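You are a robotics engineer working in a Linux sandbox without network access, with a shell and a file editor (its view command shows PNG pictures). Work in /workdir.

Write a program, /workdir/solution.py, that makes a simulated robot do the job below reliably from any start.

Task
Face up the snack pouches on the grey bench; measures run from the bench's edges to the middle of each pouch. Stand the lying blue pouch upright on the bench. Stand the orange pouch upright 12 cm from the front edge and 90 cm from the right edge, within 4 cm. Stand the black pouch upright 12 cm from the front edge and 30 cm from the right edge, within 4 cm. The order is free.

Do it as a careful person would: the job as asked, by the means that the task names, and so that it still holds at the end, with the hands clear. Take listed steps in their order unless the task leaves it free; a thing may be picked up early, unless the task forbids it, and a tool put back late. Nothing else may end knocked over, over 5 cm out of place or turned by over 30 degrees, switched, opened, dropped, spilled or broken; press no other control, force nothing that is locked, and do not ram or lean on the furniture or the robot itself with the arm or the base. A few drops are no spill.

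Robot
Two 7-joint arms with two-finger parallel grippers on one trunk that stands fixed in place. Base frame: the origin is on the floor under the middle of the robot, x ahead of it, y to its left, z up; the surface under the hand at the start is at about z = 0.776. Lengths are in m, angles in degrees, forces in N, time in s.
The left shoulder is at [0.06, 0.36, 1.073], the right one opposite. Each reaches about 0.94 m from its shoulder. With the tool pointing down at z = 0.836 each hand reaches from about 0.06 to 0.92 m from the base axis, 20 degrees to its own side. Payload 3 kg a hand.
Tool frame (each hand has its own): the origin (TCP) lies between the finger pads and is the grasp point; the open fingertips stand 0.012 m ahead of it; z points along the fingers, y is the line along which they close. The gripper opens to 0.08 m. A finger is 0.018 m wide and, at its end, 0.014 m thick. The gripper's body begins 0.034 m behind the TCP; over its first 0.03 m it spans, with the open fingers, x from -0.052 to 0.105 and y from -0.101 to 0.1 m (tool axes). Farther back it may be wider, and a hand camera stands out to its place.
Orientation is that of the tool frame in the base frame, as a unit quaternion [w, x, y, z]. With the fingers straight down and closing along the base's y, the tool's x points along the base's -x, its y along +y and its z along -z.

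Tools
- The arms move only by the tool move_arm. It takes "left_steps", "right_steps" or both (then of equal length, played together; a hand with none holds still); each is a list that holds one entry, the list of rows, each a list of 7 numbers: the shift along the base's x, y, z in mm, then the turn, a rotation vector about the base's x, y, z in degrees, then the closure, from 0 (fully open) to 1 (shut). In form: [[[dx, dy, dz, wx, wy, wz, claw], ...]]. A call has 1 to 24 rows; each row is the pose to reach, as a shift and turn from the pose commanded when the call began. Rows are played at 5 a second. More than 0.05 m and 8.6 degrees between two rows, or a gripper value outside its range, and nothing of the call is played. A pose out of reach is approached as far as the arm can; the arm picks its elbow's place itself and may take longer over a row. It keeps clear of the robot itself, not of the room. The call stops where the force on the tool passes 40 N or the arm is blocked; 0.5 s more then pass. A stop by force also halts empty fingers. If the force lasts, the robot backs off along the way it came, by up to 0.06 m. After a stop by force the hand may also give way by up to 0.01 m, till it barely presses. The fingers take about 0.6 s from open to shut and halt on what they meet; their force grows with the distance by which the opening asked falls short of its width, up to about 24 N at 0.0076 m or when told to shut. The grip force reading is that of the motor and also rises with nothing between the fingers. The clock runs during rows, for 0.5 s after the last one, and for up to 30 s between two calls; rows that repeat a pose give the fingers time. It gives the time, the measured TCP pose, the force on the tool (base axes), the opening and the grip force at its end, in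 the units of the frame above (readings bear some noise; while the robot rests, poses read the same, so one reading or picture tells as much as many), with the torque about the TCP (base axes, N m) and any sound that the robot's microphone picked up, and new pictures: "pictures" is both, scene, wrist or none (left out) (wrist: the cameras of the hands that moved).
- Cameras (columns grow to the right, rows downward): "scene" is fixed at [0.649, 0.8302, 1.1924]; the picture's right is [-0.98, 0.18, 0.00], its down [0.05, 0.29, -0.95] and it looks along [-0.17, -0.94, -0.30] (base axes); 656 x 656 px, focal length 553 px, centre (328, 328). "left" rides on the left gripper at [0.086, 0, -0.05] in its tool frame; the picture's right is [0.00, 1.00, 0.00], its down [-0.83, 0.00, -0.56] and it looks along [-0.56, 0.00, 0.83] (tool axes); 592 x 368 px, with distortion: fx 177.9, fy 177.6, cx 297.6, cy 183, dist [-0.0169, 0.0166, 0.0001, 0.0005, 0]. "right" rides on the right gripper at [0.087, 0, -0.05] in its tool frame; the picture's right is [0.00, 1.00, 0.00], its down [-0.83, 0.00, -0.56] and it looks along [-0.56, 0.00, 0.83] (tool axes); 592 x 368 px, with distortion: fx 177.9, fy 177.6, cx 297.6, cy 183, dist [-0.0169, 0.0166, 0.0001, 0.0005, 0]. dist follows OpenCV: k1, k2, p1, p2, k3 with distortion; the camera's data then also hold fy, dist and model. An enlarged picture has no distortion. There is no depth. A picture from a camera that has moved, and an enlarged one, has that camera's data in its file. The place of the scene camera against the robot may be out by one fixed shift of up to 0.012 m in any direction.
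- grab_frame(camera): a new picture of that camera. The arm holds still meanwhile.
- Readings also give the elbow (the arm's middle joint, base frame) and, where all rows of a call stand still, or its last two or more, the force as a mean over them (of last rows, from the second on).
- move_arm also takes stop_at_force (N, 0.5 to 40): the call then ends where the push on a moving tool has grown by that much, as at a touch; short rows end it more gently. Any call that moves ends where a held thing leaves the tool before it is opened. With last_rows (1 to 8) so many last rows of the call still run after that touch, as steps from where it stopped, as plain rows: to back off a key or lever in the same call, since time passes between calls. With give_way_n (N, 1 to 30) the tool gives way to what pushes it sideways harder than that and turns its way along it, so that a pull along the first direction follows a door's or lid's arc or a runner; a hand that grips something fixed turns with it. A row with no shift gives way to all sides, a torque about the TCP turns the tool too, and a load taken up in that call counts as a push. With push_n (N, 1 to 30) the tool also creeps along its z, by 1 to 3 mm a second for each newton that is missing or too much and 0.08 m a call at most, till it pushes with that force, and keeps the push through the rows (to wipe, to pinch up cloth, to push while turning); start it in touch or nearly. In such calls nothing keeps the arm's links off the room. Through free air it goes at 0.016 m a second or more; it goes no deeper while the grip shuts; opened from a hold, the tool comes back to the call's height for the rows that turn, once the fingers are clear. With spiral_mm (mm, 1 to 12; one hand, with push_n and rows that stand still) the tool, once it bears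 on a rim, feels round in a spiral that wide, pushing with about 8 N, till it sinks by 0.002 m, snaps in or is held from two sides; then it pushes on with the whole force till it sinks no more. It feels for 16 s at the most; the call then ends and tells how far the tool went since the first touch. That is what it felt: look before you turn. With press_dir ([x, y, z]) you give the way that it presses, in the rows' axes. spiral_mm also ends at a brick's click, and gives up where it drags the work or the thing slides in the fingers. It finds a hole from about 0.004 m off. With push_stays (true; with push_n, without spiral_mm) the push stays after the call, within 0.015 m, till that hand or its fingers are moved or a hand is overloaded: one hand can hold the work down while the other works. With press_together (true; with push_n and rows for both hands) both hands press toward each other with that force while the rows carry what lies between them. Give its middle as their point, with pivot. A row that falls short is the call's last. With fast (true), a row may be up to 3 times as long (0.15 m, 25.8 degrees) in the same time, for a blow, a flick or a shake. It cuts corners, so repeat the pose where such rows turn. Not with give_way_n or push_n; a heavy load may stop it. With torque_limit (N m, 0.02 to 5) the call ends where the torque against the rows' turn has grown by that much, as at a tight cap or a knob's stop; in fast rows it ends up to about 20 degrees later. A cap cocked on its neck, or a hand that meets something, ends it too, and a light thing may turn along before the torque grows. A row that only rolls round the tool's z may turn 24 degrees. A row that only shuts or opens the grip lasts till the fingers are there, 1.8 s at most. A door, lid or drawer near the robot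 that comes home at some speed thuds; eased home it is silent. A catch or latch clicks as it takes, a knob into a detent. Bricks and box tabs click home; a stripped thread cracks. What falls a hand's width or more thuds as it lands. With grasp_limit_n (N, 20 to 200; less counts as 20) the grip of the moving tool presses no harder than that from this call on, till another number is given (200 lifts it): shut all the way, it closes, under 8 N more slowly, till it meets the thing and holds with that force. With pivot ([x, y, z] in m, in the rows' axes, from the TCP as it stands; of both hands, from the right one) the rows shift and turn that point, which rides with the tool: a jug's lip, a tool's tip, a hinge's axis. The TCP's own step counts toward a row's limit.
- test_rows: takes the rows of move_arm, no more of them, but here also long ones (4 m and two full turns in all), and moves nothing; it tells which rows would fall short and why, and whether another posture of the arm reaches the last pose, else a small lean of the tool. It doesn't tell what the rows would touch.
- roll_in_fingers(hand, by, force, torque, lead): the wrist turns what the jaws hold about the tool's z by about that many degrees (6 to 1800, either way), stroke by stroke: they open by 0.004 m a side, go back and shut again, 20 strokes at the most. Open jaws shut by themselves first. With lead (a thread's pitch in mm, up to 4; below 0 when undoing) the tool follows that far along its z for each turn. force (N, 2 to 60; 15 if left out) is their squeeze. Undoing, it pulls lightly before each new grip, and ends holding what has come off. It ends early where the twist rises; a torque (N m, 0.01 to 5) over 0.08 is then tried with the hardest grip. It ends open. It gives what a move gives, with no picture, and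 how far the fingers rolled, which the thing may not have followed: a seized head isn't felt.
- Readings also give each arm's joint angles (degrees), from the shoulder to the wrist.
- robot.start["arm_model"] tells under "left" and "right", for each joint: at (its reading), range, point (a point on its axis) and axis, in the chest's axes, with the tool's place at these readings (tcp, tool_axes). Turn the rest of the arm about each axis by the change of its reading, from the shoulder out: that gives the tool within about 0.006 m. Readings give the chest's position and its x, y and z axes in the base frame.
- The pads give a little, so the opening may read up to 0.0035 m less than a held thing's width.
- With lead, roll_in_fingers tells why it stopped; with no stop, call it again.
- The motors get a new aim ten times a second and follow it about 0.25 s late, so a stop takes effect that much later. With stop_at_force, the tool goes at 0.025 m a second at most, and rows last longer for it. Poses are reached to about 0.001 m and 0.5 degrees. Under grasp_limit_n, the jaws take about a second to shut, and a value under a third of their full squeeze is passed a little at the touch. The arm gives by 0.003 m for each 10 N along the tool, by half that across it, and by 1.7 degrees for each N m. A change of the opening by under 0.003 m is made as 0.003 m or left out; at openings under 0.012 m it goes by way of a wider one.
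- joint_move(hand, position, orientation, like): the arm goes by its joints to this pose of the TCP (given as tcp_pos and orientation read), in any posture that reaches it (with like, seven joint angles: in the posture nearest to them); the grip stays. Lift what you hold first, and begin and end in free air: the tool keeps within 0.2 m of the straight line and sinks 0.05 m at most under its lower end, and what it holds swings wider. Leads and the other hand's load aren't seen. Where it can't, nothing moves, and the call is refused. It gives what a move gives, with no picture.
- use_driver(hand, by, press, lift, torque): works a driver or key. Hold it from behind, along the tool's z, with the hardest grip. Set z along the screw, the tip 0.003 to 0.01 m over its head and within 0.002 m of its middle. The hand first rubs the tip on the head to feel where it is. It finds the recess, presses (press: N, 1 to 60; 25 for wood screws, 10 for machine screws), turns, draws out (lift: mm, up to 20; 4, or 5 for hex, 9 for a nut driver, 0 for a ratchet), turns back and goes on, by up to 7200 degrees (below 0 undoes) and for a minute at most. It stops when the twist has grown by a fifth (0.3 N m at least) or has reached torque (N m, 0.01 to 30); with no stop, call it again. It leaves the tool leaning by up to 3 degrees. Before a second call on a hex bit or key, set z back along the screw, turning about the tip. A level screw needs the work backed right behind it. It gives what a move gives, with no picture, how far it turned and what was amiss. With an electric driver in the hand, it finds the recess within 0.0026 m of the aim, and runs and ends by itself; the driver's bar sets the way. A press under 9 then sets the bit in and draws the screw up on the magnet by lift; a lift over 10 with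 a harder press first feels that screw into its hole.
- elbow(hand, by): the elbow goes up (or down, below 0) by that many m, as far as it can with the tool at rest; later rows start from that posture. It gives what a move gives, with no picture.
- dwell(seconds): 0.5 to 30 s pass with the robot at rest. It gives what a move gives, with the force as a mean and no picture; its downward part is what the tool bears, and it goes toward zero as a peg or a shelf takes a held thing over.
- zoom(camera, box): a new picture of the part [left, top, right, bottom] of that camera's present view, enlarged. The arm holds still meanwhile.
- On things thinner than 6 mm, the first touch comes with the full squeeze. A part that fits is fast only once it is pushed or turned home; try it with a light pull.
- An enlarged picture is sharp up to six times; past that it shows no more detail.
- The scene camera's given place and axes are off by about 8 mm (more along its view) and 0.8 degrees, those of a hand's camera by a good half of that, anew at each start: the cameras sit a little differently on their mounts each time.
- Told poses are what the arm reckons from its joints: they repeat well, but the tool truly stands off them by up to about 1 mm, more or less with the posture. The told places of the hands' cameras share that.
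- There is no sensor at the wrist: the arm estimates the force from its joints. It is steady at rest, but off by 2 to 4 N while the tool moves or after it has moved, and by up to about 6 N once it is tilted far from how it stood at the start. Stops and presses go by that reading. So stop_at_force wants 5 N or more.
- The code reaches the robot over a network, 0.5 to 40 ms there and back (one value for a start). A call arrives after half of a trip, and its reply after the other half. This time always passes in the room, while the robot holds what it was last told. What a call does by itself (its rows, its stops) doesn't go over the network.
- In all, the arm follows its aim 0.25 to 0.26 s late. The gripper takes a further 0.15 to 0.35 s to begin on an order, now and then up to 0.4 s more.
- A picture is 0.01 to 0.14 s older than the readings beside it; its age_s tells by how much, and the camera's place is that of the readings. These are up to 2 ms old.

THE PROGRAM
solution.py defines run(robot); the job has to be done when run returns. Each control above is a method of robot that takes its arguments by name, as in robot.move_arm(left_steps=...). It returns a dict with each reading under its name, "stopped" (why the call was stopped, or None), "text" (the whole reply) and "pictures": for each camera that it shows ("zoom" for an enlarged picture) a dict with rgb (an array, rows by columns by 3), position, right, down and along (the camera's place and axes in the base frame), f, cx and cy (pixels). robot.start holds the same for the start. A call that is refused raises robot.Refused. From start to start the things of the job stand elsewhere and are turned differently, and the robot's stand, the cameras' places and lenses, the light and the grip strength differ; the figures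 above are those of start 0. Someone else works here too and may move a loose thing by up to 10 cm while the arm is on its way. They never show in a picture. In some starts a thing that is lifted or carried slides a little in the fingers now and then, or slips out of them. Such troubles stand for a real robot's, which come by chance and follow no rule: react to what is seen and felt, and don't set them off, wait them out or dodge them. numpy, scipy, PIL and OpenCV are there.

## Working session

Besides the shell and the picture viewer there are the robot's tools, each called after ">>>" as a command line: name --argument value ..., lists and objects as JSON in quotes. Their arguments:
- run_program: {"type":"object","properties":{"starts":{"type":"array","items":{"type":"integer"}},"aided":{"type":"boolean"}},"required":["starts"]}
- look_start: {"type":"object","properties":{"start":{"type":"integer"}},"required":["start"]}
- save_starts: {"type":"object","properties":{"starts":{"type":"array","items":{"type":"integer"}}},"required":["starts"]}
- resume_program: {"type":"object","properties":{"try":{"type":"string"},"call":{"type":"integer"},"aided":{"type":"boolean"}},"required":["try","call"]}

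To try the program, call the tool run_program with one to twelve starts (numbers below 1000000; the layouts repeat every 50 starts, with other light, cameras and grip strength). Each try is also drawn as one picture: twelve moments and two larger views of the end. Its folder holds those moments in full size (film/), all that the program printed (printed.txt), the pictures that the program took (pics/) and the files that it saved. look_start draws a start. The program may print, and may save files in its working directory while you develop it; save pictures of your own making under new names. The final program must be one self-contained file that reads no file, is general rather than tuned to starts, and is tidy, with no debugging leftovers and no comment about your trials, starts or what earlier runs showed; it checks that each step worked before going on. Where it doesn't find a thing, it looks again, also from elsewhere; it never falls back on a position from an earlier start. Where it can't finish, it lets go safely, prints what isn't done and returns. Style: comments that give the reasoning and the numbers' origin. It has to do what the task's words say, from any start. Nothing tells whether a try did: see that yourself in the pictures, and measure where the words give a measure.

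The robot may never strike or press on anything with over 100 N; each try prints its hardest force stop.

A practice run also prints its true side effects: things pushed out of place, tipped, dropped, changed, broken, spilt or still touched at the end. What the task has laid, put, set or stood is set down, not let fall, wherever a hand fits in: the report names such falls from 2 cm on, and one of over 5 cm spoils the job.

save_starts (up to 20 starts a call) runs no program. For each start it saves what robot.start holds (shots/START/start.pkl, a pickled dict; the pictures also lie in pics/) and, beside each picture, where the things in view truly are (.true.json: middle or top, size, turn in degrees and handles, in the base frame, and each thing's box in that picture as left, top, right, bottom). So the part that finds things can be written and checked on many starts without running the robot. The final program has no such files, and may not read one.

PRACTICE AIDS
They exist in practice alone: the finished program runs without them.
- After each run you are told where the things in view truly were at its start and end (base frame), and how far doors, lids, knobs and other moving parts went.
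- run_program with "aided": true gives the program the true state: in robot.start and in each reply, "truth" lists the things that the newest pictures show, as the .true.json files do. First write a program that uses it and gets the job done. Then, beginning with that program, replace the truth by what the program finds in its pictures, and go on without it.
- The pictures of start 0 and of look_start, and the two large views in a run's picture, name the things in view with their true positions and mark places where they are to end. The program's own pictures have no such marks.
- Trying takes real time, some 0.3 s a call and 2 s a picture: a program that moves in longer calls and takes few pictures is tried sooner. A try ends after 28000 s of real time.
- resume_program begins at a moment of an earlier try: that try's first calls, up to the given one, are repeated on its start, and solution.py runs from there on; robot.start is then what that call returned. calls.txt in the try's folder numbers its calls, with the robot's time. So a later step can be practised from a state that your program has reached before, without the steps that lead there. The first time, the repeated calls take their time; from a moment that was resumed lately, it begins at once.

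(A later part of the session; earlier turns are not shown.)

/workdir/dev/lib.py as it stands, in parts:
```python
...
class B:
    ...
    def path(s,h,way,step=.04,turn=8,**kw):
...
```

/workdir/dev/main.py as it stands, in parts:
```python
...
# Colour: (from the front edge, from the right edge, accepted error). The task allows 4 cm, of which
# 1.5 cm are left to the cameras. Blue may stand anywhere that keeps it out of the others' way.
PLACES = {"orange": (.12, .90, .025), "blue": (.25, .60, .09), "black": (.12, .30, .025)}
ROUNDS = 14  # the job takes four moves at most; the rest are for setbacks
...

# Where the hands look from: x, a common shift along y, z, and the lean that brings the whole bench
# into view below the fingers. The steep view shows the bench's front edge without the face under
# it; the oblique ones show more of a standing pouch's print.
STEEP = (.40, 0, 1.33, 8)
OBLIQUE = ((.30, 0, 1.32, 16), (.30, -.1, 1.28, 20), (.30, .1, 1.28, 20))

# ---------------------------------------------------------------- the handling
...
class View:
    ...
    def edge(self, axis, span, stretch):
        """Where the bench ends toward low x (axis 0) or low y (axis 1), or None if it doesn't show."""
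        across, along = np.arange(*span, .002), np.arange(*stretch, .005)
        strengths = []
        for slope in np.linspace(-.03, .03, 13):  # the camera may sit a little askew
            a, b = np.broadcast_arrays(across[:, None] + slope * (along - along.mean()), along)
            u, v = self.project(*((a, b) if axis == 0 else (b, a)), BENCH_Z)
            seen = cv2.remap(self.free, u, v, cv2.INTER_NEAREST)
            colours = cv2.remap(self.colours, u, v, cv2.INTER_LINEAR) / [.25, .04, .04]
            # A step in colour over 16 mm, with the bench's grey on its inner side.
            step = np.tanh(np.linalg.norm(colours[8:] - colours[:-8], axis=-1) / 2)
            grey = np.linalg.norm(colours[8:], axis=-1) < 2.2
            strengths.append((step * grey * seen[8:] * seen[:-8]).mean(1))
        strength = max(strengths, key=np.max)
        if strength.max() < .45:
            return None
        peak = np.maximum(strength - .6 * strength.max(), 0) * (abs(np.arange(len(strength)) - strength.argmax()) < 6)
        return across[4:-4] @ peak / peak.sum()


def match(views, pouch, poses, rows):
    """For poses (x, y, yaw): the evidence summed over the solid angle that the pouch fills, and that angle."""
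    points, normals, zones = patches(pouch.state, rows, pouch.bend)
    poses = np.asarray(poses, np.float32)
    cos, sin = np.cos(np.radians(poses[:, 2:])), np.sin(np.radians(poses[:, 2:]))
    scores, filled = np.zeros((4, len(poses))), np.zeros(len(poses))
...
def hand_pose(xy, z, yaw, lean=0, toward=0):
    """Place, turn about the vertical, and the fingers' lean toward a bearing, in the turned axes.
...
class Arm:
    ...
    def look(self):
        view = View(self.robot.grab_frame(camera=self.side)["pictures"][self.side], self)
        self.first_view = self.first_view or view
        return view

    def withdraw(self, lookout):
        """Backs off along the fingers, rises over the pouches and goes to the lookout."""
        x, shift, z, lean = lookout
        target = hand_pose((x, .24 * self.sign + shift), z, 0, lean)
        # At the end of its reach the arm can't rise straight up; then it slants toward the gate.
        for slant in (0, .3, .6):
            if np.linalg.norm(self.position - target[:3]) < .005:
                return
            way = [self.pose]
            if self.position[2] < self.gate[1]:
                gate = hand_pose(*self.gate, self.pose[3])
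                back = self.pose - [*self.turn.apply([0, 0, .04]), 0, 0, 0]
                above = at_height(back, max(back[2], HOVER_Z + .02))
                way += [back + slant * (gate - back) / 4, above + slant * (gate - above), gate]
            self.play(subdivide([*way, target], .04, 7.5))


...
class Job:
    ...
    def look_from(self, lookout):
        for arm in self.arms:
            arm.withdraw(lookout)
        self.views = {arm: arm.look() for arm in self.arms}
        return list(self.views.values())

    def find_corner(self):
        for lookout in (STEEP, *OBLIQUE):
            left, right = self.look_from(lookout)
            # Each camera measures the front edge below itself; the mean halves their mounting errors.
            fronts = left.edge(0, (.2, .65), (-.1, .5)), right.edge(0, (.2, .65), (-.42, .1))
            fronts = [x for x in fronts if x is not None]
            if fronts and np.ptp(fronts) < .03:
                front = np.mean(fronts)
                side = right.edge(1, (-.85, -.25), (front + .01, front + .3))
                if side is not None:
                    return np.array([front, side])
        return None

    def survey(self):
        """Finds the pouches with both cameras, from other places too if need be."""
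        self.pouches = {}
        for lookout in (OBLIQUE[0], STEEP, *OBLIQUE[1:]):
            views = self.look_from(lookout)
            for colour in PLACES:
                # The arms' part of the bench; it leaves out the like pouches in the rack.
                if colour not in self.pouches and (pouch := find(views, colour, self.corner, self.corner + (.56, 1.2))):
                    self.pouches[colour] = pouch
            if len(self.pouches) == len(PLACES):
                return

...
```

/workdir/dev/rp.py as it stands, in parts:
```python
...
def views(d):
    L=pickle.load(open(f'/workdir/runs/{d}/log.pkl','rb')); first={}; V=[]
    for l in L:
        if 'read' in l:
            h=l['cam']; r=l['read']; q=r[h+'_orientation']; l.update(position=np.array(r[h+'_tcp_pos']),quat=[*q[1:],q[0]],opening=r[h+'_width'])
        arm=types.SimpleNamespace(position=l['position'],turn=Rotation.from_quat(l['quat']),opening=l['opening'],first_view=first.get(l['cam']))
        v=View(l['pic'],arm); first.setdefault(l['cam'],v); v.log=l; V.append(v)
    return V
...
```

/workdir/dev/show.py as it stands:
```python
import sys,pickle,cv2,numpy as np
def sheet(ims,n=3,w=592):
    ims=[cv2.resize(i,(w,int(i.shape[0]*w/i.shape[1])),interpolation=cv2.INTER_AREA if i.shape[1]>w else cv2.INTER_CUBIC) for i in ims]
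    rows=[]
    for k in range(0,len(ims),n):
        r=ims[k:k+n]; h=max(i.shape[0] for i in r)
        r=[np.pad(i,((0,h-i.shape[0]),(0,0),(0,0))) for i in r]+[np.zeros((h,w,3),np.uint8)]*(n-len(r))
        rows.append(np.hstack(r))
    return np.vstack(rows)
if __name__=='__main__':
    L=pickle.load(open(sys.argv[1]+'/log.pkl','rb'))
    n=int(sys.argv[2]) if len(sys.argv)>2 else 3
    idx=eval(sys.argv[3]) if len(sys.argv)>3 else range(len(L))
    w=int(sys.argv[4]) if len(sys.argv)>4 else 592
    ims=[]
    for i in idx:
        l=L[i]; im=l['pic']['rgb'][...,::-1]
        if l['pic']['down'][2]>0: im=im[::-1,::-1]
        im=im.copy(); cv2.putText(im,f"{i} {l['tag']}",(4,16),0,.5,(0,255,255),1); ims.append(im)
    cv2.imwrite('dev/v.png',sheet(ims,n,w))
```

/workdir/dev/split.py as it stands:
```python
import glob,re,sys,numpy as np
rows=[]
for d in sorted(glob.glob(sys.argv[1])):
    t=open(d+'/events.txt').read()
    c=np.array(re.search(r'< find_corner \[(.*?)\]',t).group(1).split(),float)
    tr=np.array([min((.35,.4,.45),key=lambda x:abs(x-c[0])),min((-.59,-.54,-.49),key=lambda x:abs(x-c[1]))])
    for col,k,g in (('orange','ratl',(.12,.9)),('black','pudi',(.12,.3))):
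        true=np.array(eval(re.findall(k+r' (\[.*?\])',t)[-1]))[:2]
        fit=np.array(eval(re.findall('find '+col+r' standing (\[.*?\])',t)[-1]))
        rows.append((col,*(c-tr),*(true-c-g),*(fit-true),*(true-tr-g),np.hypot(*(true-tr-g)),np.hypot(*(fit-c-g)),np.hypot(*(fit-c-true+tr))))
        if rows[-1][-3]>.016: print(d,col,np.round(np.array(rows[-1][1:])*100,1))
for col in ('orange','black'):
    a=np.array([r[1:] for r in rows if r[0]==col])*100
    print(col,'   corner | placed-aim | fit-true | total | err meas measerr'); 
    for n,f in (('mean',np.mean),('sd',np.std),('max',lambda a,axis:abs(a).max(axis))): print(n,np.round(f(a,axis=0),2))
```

View /workdir/dev/v.png

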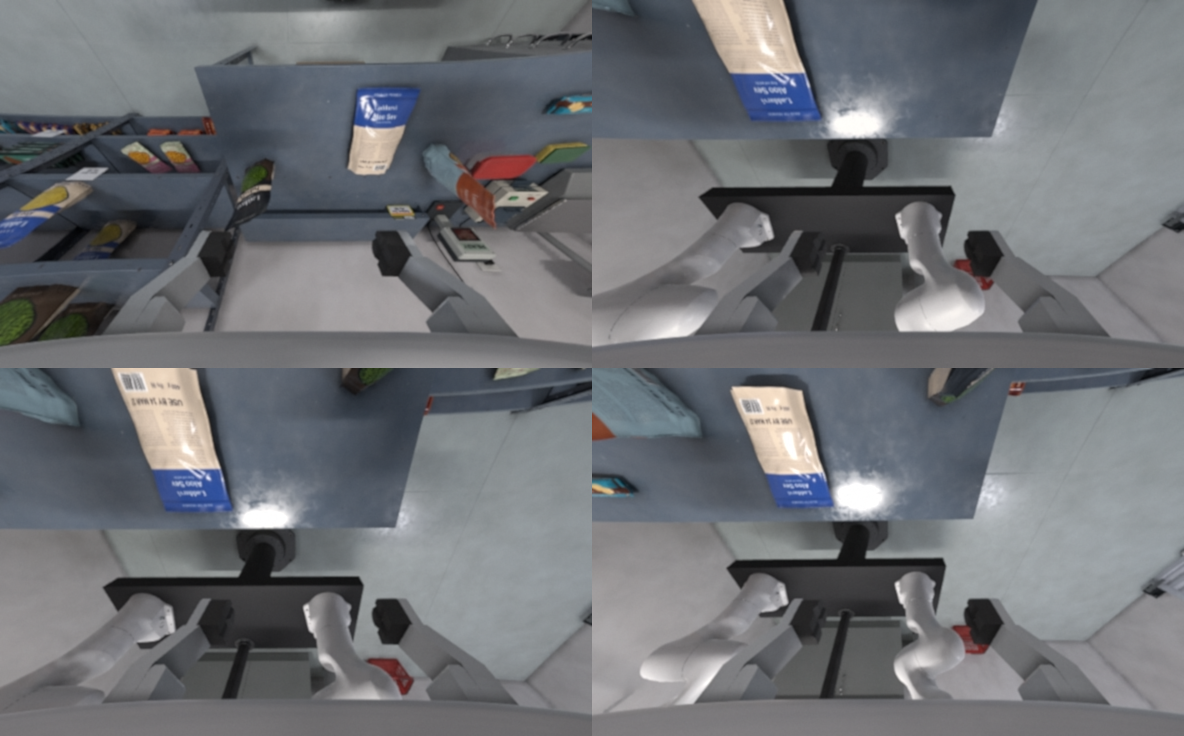

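```bash
cd /workdir; cp dev/main.py dev/main_v5.py; python3 - <<'E'
p='dev/main.py'; s=open(p).read()
def sub(a,b):
    global s
    assert s.count(a)==1,(s.count(a),a)
    s=s.replace(a,b)
sub("""# 1.5 cm are left to the cameras. Blue may stand anywhere that keeps it out of the others' way.
PLACES = {"orange": (.12, .90, .025), "blue": (.25, .60, .09), "black": (.12, .30, .025)}""",
"""# 2 cm are left to the cameras. Blue may stand anywhere that keeps it out of the others' way.
PLACES = {"orange": (.12, .90, .02), "blue": (.25, .60, .09), "black": (.12, .30, .02)}""")
sub("""# Where the hands look from: x, a common shift along y, z, and the lean that brings the whole bench
# into view below the fingers. The steep view shows the bench's front edge without the face under
# it; the oblique ones show more of a standing pouch's print.
STEEP = (.40, 0, 1.33, 8)
OBLIQUE = ((.30, 0, 1.32, 16), (.30, -.1, 1.28, 20), (.30, .1, 1.28, 20))
""","""# Where the hands look from: x, a common shift along y, z, yaw, and the lean that brings the whole
# bench into view below the fingers. The steep views show the bench's front edge without the face
# under it; the oblique ones show more of a standing pouch's print.
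STEEP, TURNED = (.40, 0, 1.33, 0, 8), (.50, 0, 1.30, 180, 8)
OBLIQUE = ((.30, 0, 1.32, 0, 16), (.30, -.1, 1.28, 0, 20), (.30, .1, 1.28, 0, 20))
""")
sub("""        x, shift, z, lean = lookout
        target = hand_pose((x, .24 * self.sign + shift), z, 0, lean)
""","""        x, shift, z, yaw, lean = lookout
        target = hand_pose((x, .24 * self.sign + shift), z, yaw, lean)
""")
sub("""        return across[4:-4] @ peak / peak.sum()
""","""        return across[4:-4] @ peak / peak.sum()

    def corner(self):
        \"\"\"The bench's front right corner, or None if an edge doesn't show.\"\"\"
        front = self.edge(0, (.2, .65), (-.42, .1))
        side = None if front is None else self.edge(1, (-.85, -.25), (front + .01, front + .3))
        return None if side is None else np.array([front, side])
""")
a=s.index("    def find_corner(self):"); b=s.index("    def survey(self):")
s=s[:a]+'''    def find_corner(self):
        """The mean of the first two looks that agree.

        A camera's mounting error shifts the corner by up to 2 cm. The half turn between the first
        two looks reverses that shift, so it drops out of their mean.
        """
        right = self.arms[1]
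        corners = [self.look_from(STEEP)[1].corner()]
        for lookout in (TURNED, *OBLIQUE):
            right.withdraw(lookout)
            corner = right.look().corner()
            for other in corners:
                if corner is not None and other is not None and np.linalg.norm(corner - other) < .045:
                    return (corner + other) / 2
            corners.append(corner)
        return None

'''+s[b:]
open(p,'w').write(s)
E
cat > dev/c3.py <<'E'
import glob,sys
sys.path.insert(0,'/workdir/dev')
from rp import *
for d in sorted(glob.glob('runs/027_*')):
    V=views(d[5:]); C=[v.corner() for v in V[1:]]; m,s=C[0]
    tr=np.array([min((.35,.4,.45),key=lambda x:abs(x-m)),min((-.59,-.54,-.49),key=lambda x:abs(x-s))])
    print(d,[None if c is None else np.round((c-tr)*100,1).tolist() for c in C])
E
python3 dev/c3.py; for s in 68 3; do grep -v look runs/027_start$s/events.txt | cut -c1-220 | tail -16; done
```

```text
runs/027_start24 [[0.1, 0.9], [0.3, 1.0], [0.3, 1.0], [-0.0, 0.9], [0.5, 1.0], [-0.4, 0.7]]
runs/027_start25 [[-0.9, 1.2], [0.4, -0.5], [0.3, -0.5], [0.6, -0.5], [0.8, -0.4], [-1.6, 1.2]]
runs/027_start3 [[-1.0, 1.3], [0.7, -0.1], [0.8, -0.1], [0.9, -0.1], [0.4, 0.0], [-1.7, 1.4]]
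runs/027_start54 [[-0.7, -0.6], [0.4, 0.6], [0.0, 0.5], [-0.2, 0.6], [0.4, 0.7], [-1.1, -0.6]]
runs/027_start56 [[-0.8, -0.8], [-0.3, 0.9], [-0.3, 0.9], [0.1, 1.0], [-0.0, 1.1], [-1.5, -0.9]]
runs/027_start59 [[-1.3, 0.9], [0.9, -1.1], [0.9, -1.1], [1.1, -1.1], [0.9, -1.0], [-2.0, 0.9]]
runs/027_start61 [[-0.7, 0.6], [0.8, -0.2], [0.7, -0.2], [0.6, -0.2], [0.2, -0.2], [-1.3, 0.6]]
runs/027_start63 [[-0.5, 1.1], [-0.1, 0.5], [-0.1, 0.4], [0.2, 0.4], [0.3, 0.3], [-1.3, 1.1]]
runs/027_start66 [[-0.3, 1.1], [0.1, -0.5], [0.1, -0.4], [0.2, -0.4], [0.0, -0.4], [-1.1, 1.1]]
runs/027_start68 [[-0.6, 1.1], [0.4, 0.3], [0.4, 0.2], [0.3, 0.2], [0.1, 0.2], [-1.5, 1.1]]
runs/027_start71 [[0.0, 0.4], [-0.3, 0.0], [-0.4, 0.1], [-0.3, 0.2], [-0.7, 0.1], [-0.7, 0.4]]
runs/027_start72 [[0.3, 0.7], [-0.4, 0.3], [-0.4, 0.5], [-0.0, 0.5], [0.1, 0.3], [-0.3, 0.8]]
   0.0     l [0.507, 0.275, 1.098, 0.0, 0.0, 0.0] F [0.0, 0.0, 0.0] w 0.08 0.0 q [4, -17, 6, 133, 2, 64, 9, 0.0, 0.0, 0.0]  aloo [0.599, 0.03, 0.814] top 0.852 | ratl [0.716, 0.3, 0.917] top 1.059 | pudi [0.763, -0.401, 
   0.0     r [0.596, -0.158, 1.155, 0.0, 0.0, 0.0] F [0.0, 0.0, 0.0] w 0.08 0.0 q [16, 2, 4, 104, 0, 74, 21, 0.0, 0.0, 0.0]  aloo [0.599, 0.03, 0.814] top 0.852 | ratl [0.716, 0.3, 0.917] top 1.059 | pudi [0.763, -0.401,
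   0.0 > find_corner
   2.6     l [0.399, 0.24, 1.33, 0.115, -0.123, -8.147] F [1.7, 2.3, -0.6] w 0.08 0.1 q [7, -37, 9, 116, 3, 92, 15, -0.14, 0.18, -0.15]  aloo [0.599, 0.03, 0.814] top 0.852 | ratl [0.716, 0.3, 0.917] top 1.059 | pudi [0.
   5.4     r [0.4, -0.24, 1.329, -0.115, 0.008, -8.024] F [-0.2, 0.2, -0.9] w 0.08 0.1 q [14, -36, 4, 116, 0, 92, 18, -0.03, 0.08, -0.09]  aloo [0.599, 0.03, 0.814] top 0.852 | ratl [0.716, 0.3, 0.917] top 1.059 | pudi [
   5.4 < find_corner [ 0.38739151 -0.52860395]
   5.4 corner [ 0.38739151 -0.52860395]
  11.8     r [0.496, -0.25, 1.225, 173.005, -0.107, -0.121] F [-0.2, 1.7, -1.2] w 0.08 0.0 q [50, -23, -29, 117, -11, 84, -149, -0.32, 0.11, -0.03]  aloo [0.599, 0.03, 0.814] top 0.852 | ratl [0.716, 0.3, 0.917] top 1.05
  12.5     r [0.5, -0.251, 1.22, 179.885, -0.114, -0.115] F [-2.0, 1.0, -0.3] w 0.08 0.2 q [51, -23, -30, 117, -11, 83, -156, -0.15, -0.15, -0.09]  aloo [0.599, 0.03, 0.814] top 0.852 | ratl [0.716, 0.3, 0.917] top 1.059
  13.9     r [0.499, -0.25, 1.22, 180.115, 0.008, 8.139] F [-2.0, 0.8, 0.7] w 0.08 0.1 q [49, -28, -27, 123, -16, 75, -153, -0.11, -0.08, -0.08]  aloo [0.599, 0.03, 0.814] top 0.852 | ratl [0.716, 0.3, 0.917] top 1.059 |
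  15.3     r [0.5, -0.25, 1.3, 180.115, 0.008, 8.139] F [-0.5, 0.4, -1.2] w 0.08 0.1 q [50, -25, -26, 110, -14, 86, -155, -0.03, 0.02, -0.21]  aloo [0.599, 0.03, 0.814] top 0.852 | ratl [0.716, 0.3, 0.917] top 1.059 | pu
  17.2     r [0.58, -0.251, 1.301, 179.656, 0.0, -0.115] F [-0.7, 2.3, -2.4] w 0.08 0.2 q [49, -3, -36, 88, -2, 95, -166, -0.15, -0.01, -0.2]  aloo [0.599, 0.03, 0.814] top 0.852 | ratl [0.716, 0.3, 0.917] top 1.059 | pu
  23.5     r [0.312, -0.239, 1.318, 7.29, 0.397, -15.457] F [-1.0, -0.7, -0.2] w 0.08 0.0 q [15, -56, 7, 131, 3, 89, 13, 0.12, -0.01, -0.09]  aloo [0.599, 0.03, 0.814] top 0.852 | ratl [0.716, 0.3, 0.917] top 1.059 | pud
  24.2     r [0.3, -0.241, 1.32, 0.0, -0.115, -15.985] F [-1.2, 0.9, -3.3] w 0.08 0.0 q [12, -58, 9, 131, 3, 91, 19, -0.13, -0.12, -0.03]  aloo [0.599, 0.03, 0.814] top 0.852 | ratl [0.716, 0.3, 0.917] top 1.059 | pudi [
   0.0     l [0.557, 0.327, 1.05, -0.115, 0.0, 0.0] F [0.0, 0.0, 0.0] w 0.0799 0.1 q [0, -7, 4, 130, 0, 57, 3, 0.0, 0.0, 0.0]  aloo [0.649, 0.03, 0.814] top 0.852 | ratl [0.788, 0.256, 0.917] top 1.059 | pudi [0.828, -0.
   0.0     r [0.616, -0.129, 1.102, 0.115, -0.114, 0.115] F [0.0, 0.0, 0.0] w 0.0799 0.0 q [18, 8, 5, 103, -1, 69, 23, 0.0, 0.0, 0.0]  aloo [0.649, 0.03, 0.814] top 0.852 | ratl [0.788, 0.256, 0.917] top 1.059 | pudi [0.
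   0.0 > find_corner
   2.9     l [0.4, 0.24, 1.33, 0.23, -0.131, -8.138] F [1.0, 2.5, -1.3] w 0.0799 0.2 q [6, -37, 10, 116, 4, 92, 14, -0.05, 0.04, 0.01]  aloo [0.649, 0.03, 0.814] top 0.852 | ratl [0.788, 0.256, 0.917] top 1.059 | pudi [0
   5.6     r [0.4, -0.241, 1.33, 0.0, -0.344, -7.91] F [0.3, -1.6, -0.2] w 0.0799 0.0 q [14, -36, 4, 116, 0, 92, 18, 0.28, 0.07, -0.17]  aloo [0.649, 0.03, 0.814] top 0.852 | ratl [0.788, 0.256, 0.917] top 1.059 | pudi [
   5.6 < find_corner [ 0.44211869 -0.52648053]
   5.6 corner [ 0.44211869 -0.52648053]
  12.1     r [0.497, -0.249, 1.225, 172.776, 0.372, -0.436] F [-1.1, -0.5, -1.3] w 0.0799 0.0 q [50, -23, -29, 116, -11, 84, -149, -0.07, -0.15, -0.11]  aloo [0.649, 0.03, 0.814] top 0.852 | ratl [0.788, 0.256, 0.917] to
  12.8     r [0.5, -0.25, 1.22, 180.229, 0.114, -0.229] F [-0.5, -0.4, -1.3] w 0.0799 0.0 q [51, -23, -30, 117, -11, 84, -156, 0.03, -0.01, -0.06]  aloo [0.649, 0.03, 0.814] top 0.852 | ratl [0.788, 0.256, 0.917] top 1.0
  14.0     r [0.5, -0.25, 1.22, 179.655, -0.254, 8.146] F [-0.7, -1.4, -1.8] w 0.0799 0.0 q [50, -28, -28, 123, -16, 75, -152, 0.12, -0.22, -0.06]  aloo [0.649, 0.03, 0.814] top 0.852 | ratl [0.788, 0.256, 0.917] top 1.0
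  15.2     r [0.5, -0.25, 1.3, 180.115, -0.336, 8.147] F [0.5, -0.7, -1.3] w 0.0799 0.0 q [50, -26, -26, 110, -14, 86, -155, 0.15, 0.07, -0.09]  aloo [0.649, 0.03, 0.814] top 0.852 | ratl [0.788, 0.256, 0.917] top 1.059 
  16.6     r [0.58, -0.25, 1.301, 179.885, 0.344, 0.0] F [0.0, -1.6, -0.2] w 0.0799 0.1 q [50, -3, -36, 88, -2, 95, -166, 0.2, -0.09, 0.0]  aloo [0.649, 0.03, 0.814] top 0.852 | ratl [0.788, 0.256, 0.917] top 1.059 | pud
  22.1     r [0.312, -0.239, 1.318, 7.174, 0.062, -15.55] F [0.3, -1.8, 0.0] w 0.0799 0.1 q [16, -56, 7, 131, 2, 89, 13, 0.19, -0.23, 0.07]  aloo [0.649, 0.03, 0.814] top 0.852 | ratl [0.788, 0.256, 0.917] top 1.059 | pu
  22.9     r [0.3, -0.241, 1.32, 0.347, 0.067, -15.985] F [-0.2, -2.2, -0.9] w 0.0799 0.0 q [13, -57, 9, 131, 2, 91, 19, 0.4, -0.14, 0.05]  aloo [0.649, 0.03, 0.814] top 0.852 | ratl [0.788, 0.256, 0.917] top 1.059 | pud
```

```bash
cd /workdir; cat dev/main.py dev/debug.py > solution.py
```

```text
(no output)
```

>>> run_program --starts '[68,74,75,76,77,78,79,100,102,105,108,109]' --aided true

```text
start 68: the program ran to its end; ended at 197 s after 120 calls; force stops 0; side effects: none; picture: runs/028_start68/film.png
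truly, at the start (base frame, m): aloo sev pouch middle [0.599, 0.03, 0.814], turned -90.0 degrees; filling bench top [0.8, 0.31, 0.776], turned -90.0 degrees; ratlami sev pouch middle [0.716, 0.3, 0.917], turned -146.0 degrees; pudina mix pouch middle [0.763, -0.401, 0.917], turned -57.0 degrees; lid middle [0.725, 0.515, 0.835], turned -88.0 degrees; food box middle [0.725, 0.515, 0.806], turned -88.0 degrees; vanilla round pack middle [0.52, 0.6, 0.798], turned -90.0 degrees
truly, at the end (base frame, m): aloo sev pouch middle [0.653, 0.069, 0.916]; filling bench top [0.8, 0.31, 0.776], turned -90.0 degrees; ratlami sev pouch middle [0.519, 0.364, 0.917]; pudina mix pouch middle [0.515, -0.231, 0.917]
truly, parts that move: scanner clear key slides from 0 (shut) to 3 (open) mm: -0 at the start, -0 to -0 on the way, -0 at the end; print key slides from 0 (shut) to 3 (open) mm: -0 at the start, -0 to -0 on the way, -0 at the end
Done: the orange pouch is standing, 10.5 cm from the front edge and 88.7 cm from the right edge.
Done: the blue pouch is standing, 23.8 cm from the front edge and 59.9 cm from the right edge.
Done: the black pouch is standing, 11.5 cm from the front edge and 29.9 cm from the right edge.

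start 74: the program ran to its end; ended at 169 s after 97 calls; force stops 0; side effects: none; picture: runs/028_start74/film.png
truly, at the start (base frame, m): aloo sev pouch middle [0.549, -0.02, 0.814], turned -90.0 degrees; filling bench top [0.75, 0.26, 0.776], turned -90.0 degrees; ratlami sev pouch middle [0.704, 0.23, 0.917], turned -163.0 degrees; pudina mix pouch middle [0.731, -0.317, 0.917], turned 69.0 degrees; lid middle [0.675, 0.465, 0.835], turned -88.0 degrees; food box middle [0.675, 0.465, 0.806], turned -88.0 degrees; vanilla round pack middle [0.47, 0.55, 0.798], turned -90.0 degrees
truly, at the end (base frame, m): aloo sev pouch middle [0.599, 0.012, 0.916]; filling bench top [0.75, 0.26, 0.776], turned -90.0 degrees; ratlami sev pouch middle [0.466, 0.321, 0.917]; pudina mix pouch middle [0.466, -0.285, 0.917]
truly, parts that move: print key slides from 0 (shut) to 3 (open) mm: -0 at the start, -0 to -0 on the way, -0 at the end
Done: the orange pouch is standing, 13.0 cm from the front edge and 91.0 cm from the right edge.
Done: the blue pouch is standing, 26.1 cm from the front edge and 59.7 cm from the right edge.
Done: the black pouch is standing, 12.6 cm from the front edge and 30.1 cm from the right edge.

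start 75: the program ran to its end; ended at 156 s after 96 calls; force stops 0; side effects: none; picture: runs/028_start75/film.png
truly, at the start (base frame, m): aloo sev pouch middle [0.599, 0.03, 0.814], turned -90.0 degrees; filling bench top [0.8, 0.31, 0.776], turned -90.0 degrees; ratlami sev pouch middle [0.681, 0.208, 0.917], turned -11.0 degrees; pudina mix pouch middle [0.778, -0.276, 0.917], turned -38.0 degrees; lid middle [0.725, 0.515, 0.835], turned -88.0 degrees; vanilla round pack middle [0.52, 0.6, 0.798], turned -90.0 degrees; food box middle [0.725, 0.515, 0.806], turned -88.0 degrees
truly, at the end (base frame, m): aloo sev pouch middle [0.652, 0.067, 0.916]; filling bench top [0.8, 0.31, 0.776], turned -90.0 degrees; ratlami sev pouch middle [0.52, 0.353, 0.917]; pudina mix pouch middle [0.516, -0.242, 0.917]
truly, parts that move: scanner clear key slides from 0 (shut) to 3 (open) mm: -0 at the start, -0 to -0 on the way, -0 at the end
Done: the orange pouch is standing, 11.6 cm from the front edge and 88.9 cm from the right edge.
Done: the blue pouch is standing, 25.3 cm from the front edge and 60.7 cm from the right edge.
Done: the black pouch is standing, 11.9 cm from the front edge and 29.4 cm from the right edge.

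start 76: the program ran to its end; ended at 156 s after 90 calls; force stops 0; side effects: none; picture: runs/028_start76/film.png
truly, at the start (base frame, m): aloo sev pouch middle [0.549, 0.08, 0.814], turned -90.0 degrees; filling bench top [0.75, 0.36, 0.776], turned -90.0 degrees; ratlami sev pouch middle [0.654, 0.352, 0.917], turned 48.0 degrees; pudina mix pouch middle [0.713, -0.27, 0.917], turned -137.0 degrees; lid middle [0.675, 0.565, 0.835], turned -88.0 degrees; vanilla round pack middle [0.47, 0.65, 0.798], turned -90.0 degrees; food box middle [0.675, 0.565, 0.806], turned -88.0 degrees
truly, at the end (base frame, m): aloo sev pouch middle [0.599, 0.108, 0.916]; filling bench top [0.75, 0.36, 0.776], turned -90.0 degrees; ratlami sev pouch middle [0.466, 0.41, 0.917]; pudina mix pouch middle [0.459, -0.182, 0.917]
truly, parts that move: scanner clear key slides from 0 (shut) to 3 (open) mm: -0 at the start, -0 to -0 on the way, -0 at the end; print key slides from 0 (shut) to 3 (open) mm: -0 at the start, -0 to -0 on the way, -0 at the end
Done: the orange pouch is standing, 11.8 cm from the front edge and 89.1 cm from the right edge.
Done: the blue pouch is standing, 25.3 cm from the front edge and 59.5 cm from the right edge.
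Done: the black pouch is standing, 11.7 cm from the front edge and 30.5 cm from the right edge.

start 77: the program ran to its end; ended at 175 s after 106 calls; force stops 0; side effects: none; picture: runs/028_start77/film.png
truly, at the start (base frame, m): aloo sev pouch middle [0.599, 0.03, 0.814], turned -90.0 degrees; filling bench top [0.8, 0.31, 0.776], turned -90.0 degrees; ratlami sev pouch middle [0.758, 0.266, 0.917], turned 143.0 degrees; pudina mix pouch middle [0.782, -0.299, 0.917], turned -32.0 degrees; lid middle [0.725, 0.515, 0.835], turned -88.0 degrees; food box middle [0.725, 0.515, 0.806], turned -88.0 degrees; vanilla round pack middle [0.52, 0.6, 0.798], turned -90.0 degrees; print key middle [0.86, 0.635, 0.866], slid to -0.0 (shut 0.0, open 0.003)
truly, at the end (base frame, m): aloo sev pouch middle [0.65, 0.05, 0.916]; filling bench top [0.8, 0.31, 0.776], turned -90.0 degrees; ratlami sev pouch middle [0.518, 0.359, 0.917]; pudina mix pouch middle [0.513, -0.239, 0.917]
truly, parts that move: print key slides from 0 (shut) to 3 (open) mm: -0 at the start, -0 to -0 on the way, -0 at the end; scanner clear key slides from 0 (shut) to 3 (open) mm: -0 at the start, -0 to -0 on the way, -0 at the end
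Done: the orange pouch is standing, 12.1 cm from the front edge and 89.7 cm from the right edge.
Done: the blue pouch is standing, 25.3 cm from the front edge and 58.5 cm from the right edge.
Done: the black pouch is standing, 11.3 cm from the front edge and 29.6 cm from the right edge.

start 78: the program ran to its end; ended at 163 s after 96 calls; force stops 0; side effects: none; picture: runs/028_start78/film.png
truly, at the start (base frame, m): aloo sev pouch middle [0.599, 0.03, 0.814], turned -90.0 degrees; filling bench top [0.8, 0.31, 0.776], turned -90.0 degrees; ratlami sev pouch middle [0.749, 0.236, 0.917], turned -30.0 degrees; pudina mix pouch middle [0.771, -0.419, 0.917], turned -87.0 degrees; lid middle [0.725, 0.515, 0.835], turned -88.0 degrees; food box middle [0.725, 0.515, 0.806], turned -88.0 degrees; vanilla round pack middle [0.52, 0.6, 0.798], turned -90.0 degrees
truly, at the end (base frame, m): aloo sev pouch middle [0.651, 0.055, 0.916]; filling bench top [0.8, 0.31, 0.776], turned -90.0 degrees; ratlami sev pouch middle [0.52, 0.371, 0.917]; pudina mix pouch middle [0.514, -0.227, 0.917]
truly, parts that move: print key slides from 0 (shut) to 3 (open) mm: -0 at the start, -0 to -0 on the way, -0 at the end
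Done: the orange pouch is standing, 11.1 cm from the front edge and 89.8 cm from the right edge.
Done: the blue pouch is standing, 24.5 cm from the front edge and 58.3 cm from the right edge.
Done: the black pouch is standing, 11.3 cm from the front edge and 30.5 cm from the right edge.

start 79: the program ran to its end; ended at 238 s after 153 calls; force stops 0; side effects: none; picture: runs/028_start79/film.png
truly, at the start (base frame, m): aloo sev pouch middle [0.599, -0.02, 0.814], turned -90.0 degrees; filling bench top [0.8, 0.26, 0.776], turned -90.0 degrees; ratlami sev pouch middle [0.673, 0.31, 0.917], turned -179.0 degrees; pudina mix pouch middle [0.787, -0.32, 0.917], turned 166.0 degrees; lid middle [0.725, 0.465, 0.835], turned -88.0 degrees; food box middle [0.725, 0.465, 0.806], turned -88.0 degrees; vanilla round pack middle [0.52, 0.55, 0.798], turned -90.0 degrees
truly, at the end (base frame, m): aloo sev pouch middle [0.648, 0.028, 0.916]; filling bench top [0.8, 0.26, 0.776], turned -90.0 degrees; ratlami sev pouch middle [0.518, 0.325, 0.917]; pudina mix pouch middle [0.516, -0.285, 0.917]
truly, parts that move: print key slides from 0 (shut) to 3 (open) mm: -0 at the start, -0 to -0 on the way, -0 at the end
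Done: the orange pouch is standing, 11.9 cm from the front edge and 90.0 cm from the right edge.
Done: the blue pouch is standing, 24.9 cm from the front edge and 60.5 cm from the right edge.
Done: the black pouch is standing, 12.6 cm from the front edge and 28.9 cm from the right edge.

start 100: the program ran to its end; ended at 193 s after 109 calls; force stops 0; side effects: none; picture: runs/028_start100/film.png
truly, at the start (base frame, m): aloo sev pouch middle [0.599, -0.02, 0.814], turned -90.0 degrees; filling bench top [0.8, 0.26, 0.776], turned -90.0 degrees; ratlami sev pouch middle [0.755, 0.176, 0.917], turned -165.0 degrees; pudina mix pouch middle [0.758, -0.374, 0.917], turned 61.0 degrees
truly, at the end (base frame, m): aloo sev pouch middle [0.648, -0.003, 0.916]; filling bench top [0.8, 0.26, 0.776], turned -90.0 degrees; ratlami sev pouch middle [0.521, 0.32, 0.917]; pudina mix pouch middle [0.517, -0.283, 0.917]
Looking again: the blue pouch is not where it lay
Done: the orange pouch is standing, 13.4 cm from the front edge and 90.4 cm from the right edge.
Done: the blue pouch is standing, 26.1 cm from the front edge and 57.9 cm from the right edge.
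Done: the black pouch is standing, 11.7 cm from the front edge and 30.3 cm from the right edge.

start 102: the program ran to its end; ended at 167 s after 104 calls; force stops 0; side effects: none; picture: runs/028_start102/film.png
truly, at the start (base frame, m): aloo sev pouch middle [0.549, 0.08, 0.814], turned -90.0 degrees; filling bench top [0.75, 0.36, 0.776], turned -90.0 degrees; ratlami sev pouch middle [0.713, 0.31, 0.917], turned 178.0 degrees; pudina mix pouch middle [0.727, -0.144, 0.917], turned 19.0 degrees; lid middle [0.675, 0.565, 0.835], turned -88.0 degrees; food box middle [0.675, 0.565, 0.806], turned -88.0 degrees; vanilla round pack middle [0.47, 0.65, 0.798], turned -90.0 degrees
truly, at the end (base frame, m): aloo sev pouch middle [0.604, 0.131, 0.916]; filling bench top [0.75, 0.36, 0.776], turned -90.0 degrees; ratlami sev pouch middle [0.472, 0.423, 0.917]; pudina mix pouch middle [0.468, -0.178, 0.917]
truly, parts that move: print key slides from 0 (shut) to 3 (open) mm: -0 at the start, -0 to -0 on the way, -0 at the end
Done: the orange pouch is standing, 11.5 cm from the front edge and 90.0 cm from the right edge.
Done: the blue pouch is standing, 24.9 cm from the front edge and 61.0 cm from the right edge.
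Done: the black pouch is standing, 12.1 cm from the front edge and 30.3 cm from the right edge.

start 105: the program ran to its end; ended at 158 s after 94 calls; force stops 0; side effects: none; picture: runs/028_start105/film.png
truly, at the start (base frame, m): aloo sev pouch middle [0.599, -0.02, 0.814], turned -90.0 degrees; filling bench top [0.8, 0.26, 0.776], turned -90.0 degrees; ratlami sev pouch middle [0.664, 0.248, 0.917], turned 148.0 degrees; pudina mix pouch middle [0.775, -0.49, 0.917], turned -18.0 degrees
truly, at the end (base frame, m): aloo sev pouch middle [0.651, 0.011, 0.916]; filling bench top [0.8, 0.26, 0.776], turned -90.0 degrees; ratlami sev pouch middle [0.518, 0.3, 0.917]; pudina mix pouch middle [0.512, -0.287, 0.917]
truly, parts that move: print key slides from 0 (shut) to 3 (open) mm: -0 at the start, -0 to -0 on the way, -0 at the end
Done: the orange pouch is standing, 11.5 cm from the front edge and 89.2 cm from the right edge.
Done: the blue pouch is standing, 24.9 cm from the front edge and 60.7 cm from the right edge.
Done: the black pouch is standing, 11.5 cm from the front edge and 30.5 cm from the right edge.

start 108: the program ran to its end; ended at 246 s after 156 calls; force stops 0; side effects: none; picture: runs/028_start108/film.png
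truly, at the start (base frame, m): aloo sev pouch middle [0.549, 0.03, 0.814], turned -90.0 degrees; filling bench top [0.75, 0.31, 0.776], turned -90.0 degrees; ratlami sev pouch middle [0.725, 0.265, 0.917], turned 172.0 degrees; pudina mix pouch middle [0.708, -0.386, 0.917], turned 161.0 degrees; lid middle [0.675, 0.515, 0.835], turned -88.0 degrees; food box middle [0.675, 0.515, 0.806], turned -88.0 degrees; vanilla round pack middle [0.47, 0.6, 0.798], turned -90.0 degrees
truly, at the end (base frame, m): aloo sev pouch middle [0.597, 0.056, 0.916]; filling bench top [0.75, 0.31, 0.776], turned -90.0 degrees; ratlami sev pouch middle [0.469, 0.372, 0.917]; pudina mix pouch middle [0.463, -0.237, 0.917]
truly, parts that move: scanner clear key slides from 0 (shut) to 3 (open) mm: -0 at the start, -0 to -0 on the way, -0 at the end; print key slides from 0 (shut) to 3 (open) mm: -0 at the start, -0 to -0 on the way, -0 at the end
Looking again: the blue pouch is not where it lay
Done: the orange pouch is standing, 12.3 cm from the front edge and 90.2 cm from the right edge.
Done: the blue pouch is standing, 24.9 cm from the front edge and 59.1 cm from the right edge.
Done: the black pouch is standing, 12.5 cm from the front edge and 29.9 cm from the right edge.

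start 109: the program ran to its end; ended at 168 s after 96 calls; force stops 0; side effects: none; picture: runs/028_start109/film.png
truly, at the start (base frame, m): aloo sev pouch middle [0.649, 0.08, 0.814], turned -90.0 degrees; filling bench top [0.85, 0.36, 0.776], turned -90.0 degrees; ratlami sev pouch middle [0.755, 0.377, 0.917], turned -175.0 degrees; pudina mix pouch middle [0.843, -0.354, 0.917], turned -143.0 degrees; lid middle [0.775, 0.565, 0.835], turned -88.0 degrees; vanilla round pack middle [0.57, 0.65, 0.798], turned -90.0 degrees; food box middle [0.775, 0.565, 0.806], turned -88.0 degrees
truly, at the end (base frame, m): aloo sev pouch middle [0.699, 0.102, 0.916]; filling bench top [0.85, 0.36, 0.776], turned -90.0 degrees; ratlami sev pouch middle [0.569, 0.414, 0.917]; pudina mix pouch middle [0.565, -0.178, 0.917]
truly, parts that move: print key slides from 0 (shut) to 3 (open) mm: -0 at the start, -0 to -0 on the way, -0 at the end
Looking again: the right hand fell short
Done: the orange pouch is standing, 11.7 cm from the front edge and 90.0 cm from the right edge.
Done: the blue pouch is standing, 24.7 cm from the front edge and 59.1 cm from the right edge.
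Done: the black pouch is standing, 11.7 cm from the front edge and 31.1 cm from the right edge.
```

```bash
cd /workdir; python3 dev/split.py 'runs/028_*'; for s in 68 79 100 108 109; do echo "== $s"; grep -E "next_plan|SETBACK|recover|find [obN]" runs/028_start$s/events.txt | grep -v "> next_plan" | cut -c1-150 | awk '/next_plan|SETBACK|recover/{print; next} {l=$0; if(!(($3 $4 $5 $6 $7) in seen)) print; seen[$3 $4 $5 $6 $7]=1}' | grep -E "next_plan|SETBACK|recover" ; done
```

```text
orange    corner | placed-aim | fit-true | total | err meas measerr
mean [-0.09  0.48 -0.03  0.04 -0.1  -0.28 -0.12  0.52  0.87  0.86  1.1 ]
sd [0.21 0.29 0.14 0.64 0.78 0.45 0.17 0.79 0.41 0.56 0.58]
max [0.49 1.05 0.29 1.11 1.6  1.1  0.4  1.5  1.51 2.04 2.25]
black    corner | placed-aim | fit-true | total | err meas measerr
mean [-0.09  0.48 -0.46  0.16  0.33 -0.07 -0.55  0.63  0.93  0.69  0.83]
sd [0.21 0.29 0.14 0.35 0.45 0.34 0.24 0.45 0.31 0.26 0.44]
max [0.49 1.05 0.72 0.73 1.1  0.8  1.1  1.3  1.43 1.23 1.86]
== 68
  20.1 < next_plan ('left', 'orange', np.float64(inf), np.float64(-2.98), [0.694, 0.29, 1.028, -144.351, 0.0, 0.0], [0.518, 0.366, 1.082, -90.0, 0.0, 
  60.8 < next_plan ('left', 'orange', np.float64(inf), np.float64(-3.57), [0.505, 0.349, 1.028, -91.432, 0.0, 0.0], [0.518, 0.366, 1.082, -90.0, 0.0, 
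  99.2 < next_plan ('right', 'blue', np.float64(inf), np.float64(-0.97), [0.619, 0.026, 0.852, 90.0, -8.0, -0.0], [0.661, 0.066, 1.082, 90.0, -10.0, 0
 153.4 < next_plan ('right', 'black', np.float64(inf), np.float64(-2.97), [0.753, -0.402, 1.028, -55.703, 0.0, -0.0], [0.518, -0.234, 1.082, -90.0, 0.
 196.6 < next_plan None
== 79
  22.1 < next_plan ('left', 'orange', np.float64(inf), np.float64(-2.57), [0.671, 0.306, 1.028, -2.785, 0.0, -0.0], [0.521, 0.318, 1.082, 90.0, 0.0, -
  64.2 < next_plan ('right', 'blue', np.float64(inf), np.float64(-1.23), [0.641, -0.026, 0.852, 89.92, -8.0, 0.0], [0.664, 0.018, 1.082, 90.0, -10.0, 
 122.0 < next_plan ('right', 'black', np.float64(inf), np.float64(-2.44), [0.776, -0.314, 1.028, -14.244, 0.0, -0.0], [0.521, -0.282, 1.082, 90.0, 0.0
 162.6 < next_plan ('right', 'black', np.float64(inf), np.float64(-2.89), [0.52, -0.305, 1.028, -81.325, 0.0, -0.0], [0.521, -0.282, 1.082, -90.0, 0.0
 200.7 < next_plan ('right', 'black', np.float64(inf), np.float64(-2.91), [0.518, -0.309, 1.028, -81.406, 0.0, -0.0], [0.521, -0.282, 1.082, -90.0, 0.
 237.7 < next_plan None
== 100
  19.6 < next_plan ('left', 'orange', np.float64(inf), np.float64(-2.02), [0.769, 0.171, 1.028, -162.892, 0.0, 0.0], [0.52, 0.313, 1.082, -90.0, 0.0, 
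  68.8 < next_plan ('right', 'blue', np.float64(inf), np.float64(-1.22), [0.644, -0.025, 0.852, 90.0, -8.0, -0.0], [0.663, 0.013, 1.082, 90.0, -10.0, 
  85.1 SETBACK stand_up the blue pouch is not where it lay
  85.1 > recover
  93.7 < next_plan ('right', 'blue', np.float64(inf), np.float64(-0.92), [0.58, 0.02, 0.852, 84.27, -8.0, 0.0], [0.663, 0.013, 1.082, 90.0, -10.0, 0.0
 146.1 < next_plan ('right', 'black', np.float64(inf), np.float64(-2.46), [0.774, -0.381, 1.028, 62.785, -0.0, -0.0], [0.52, -0.287, 1.082, -90.0, 0.0
 192.4 < next_plan None
== 108
  20.6 < next_plan ('left', 'orange', np.float64(inf), np.float64(-2.54), [0.717, 0.262, 1.028, -9.946, 0.0, -0.0], [0.468, 0.365, 1.082, 90.0, 0.0, -
  58.8 < next_plan ('left', 'orange', np.float64(inf), np.float64(-3.49), [0.47, 0.338, 1.028, -85.783, 0.0, -0.0], [0.468, 0.365, 1.082, -90.0, 0.0, 
  90.2 < next_plan ('right', 'blue', np.float64(inf), np.float64(-0.93), [0.586, 0.032, 0.852, 91.432, -8.0, -0.0], [0.611, 0.065, 1.082, 90.0, -10.0,
 106.9 SETBACK stand_up the blue pouch is not where it lay
 106.9 > recover
 115.2 < next_plan ('right', 'blue', np.float64(inf), np.float64(-1.27), [0.542, -0.047, 0.852, 98.594, -8.0, -0.0], [0.611, 0.065, 1.082, 90.0, -10.0
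 166.5 < next_plan ('right', 'black', np.float64(inf), np.float64(-2.49), [0.71, -0.374, 1.028, -15.756, 0.0, -0.0], [0.468, -0.235, 1.082, 90.0, 0.0,
 211.6 < next_plan ('right', 'black', np.float64(inf), np.float64(-2.3), [0.411, -0.227, 1.028, -88.487, 0.0, -0.0], [0.468, -0.235, 1.082, -90.0, 0.0
 246.0 < next_plan None
== 109
  20.6 < next_plan ('left', 'orange', np.float64(inf), np.float64(-3.47), [0.748, 0.383, 1.028, -178.487, 0.0, 0.0], [0.569, 0.417, 1.082, -90.0, 0.0,
  69.3 < next_plan ('right', 'blue', np.float64(inf), np.float64(-0.66), [0.683, 0.087, 0.852, 90.0, -8.0, -0.0], [0.712, 0.117, 1.082, 90.0, -10.0, 0
 115.5 SETBACK let_go the right hand fell short
 115.5 SETBACK stand_up the right hand fell short
 115.5 > recover
 123.9 < next_plan ('right', 'black', np.float64(inf), np.float64(-2.41), [0.836, -0.348, 1.028, 45.676, -0.0, -0.0], [0.569, -0.183, 1.082, 90.0, 0.0
 167.7 < next_plan None
```

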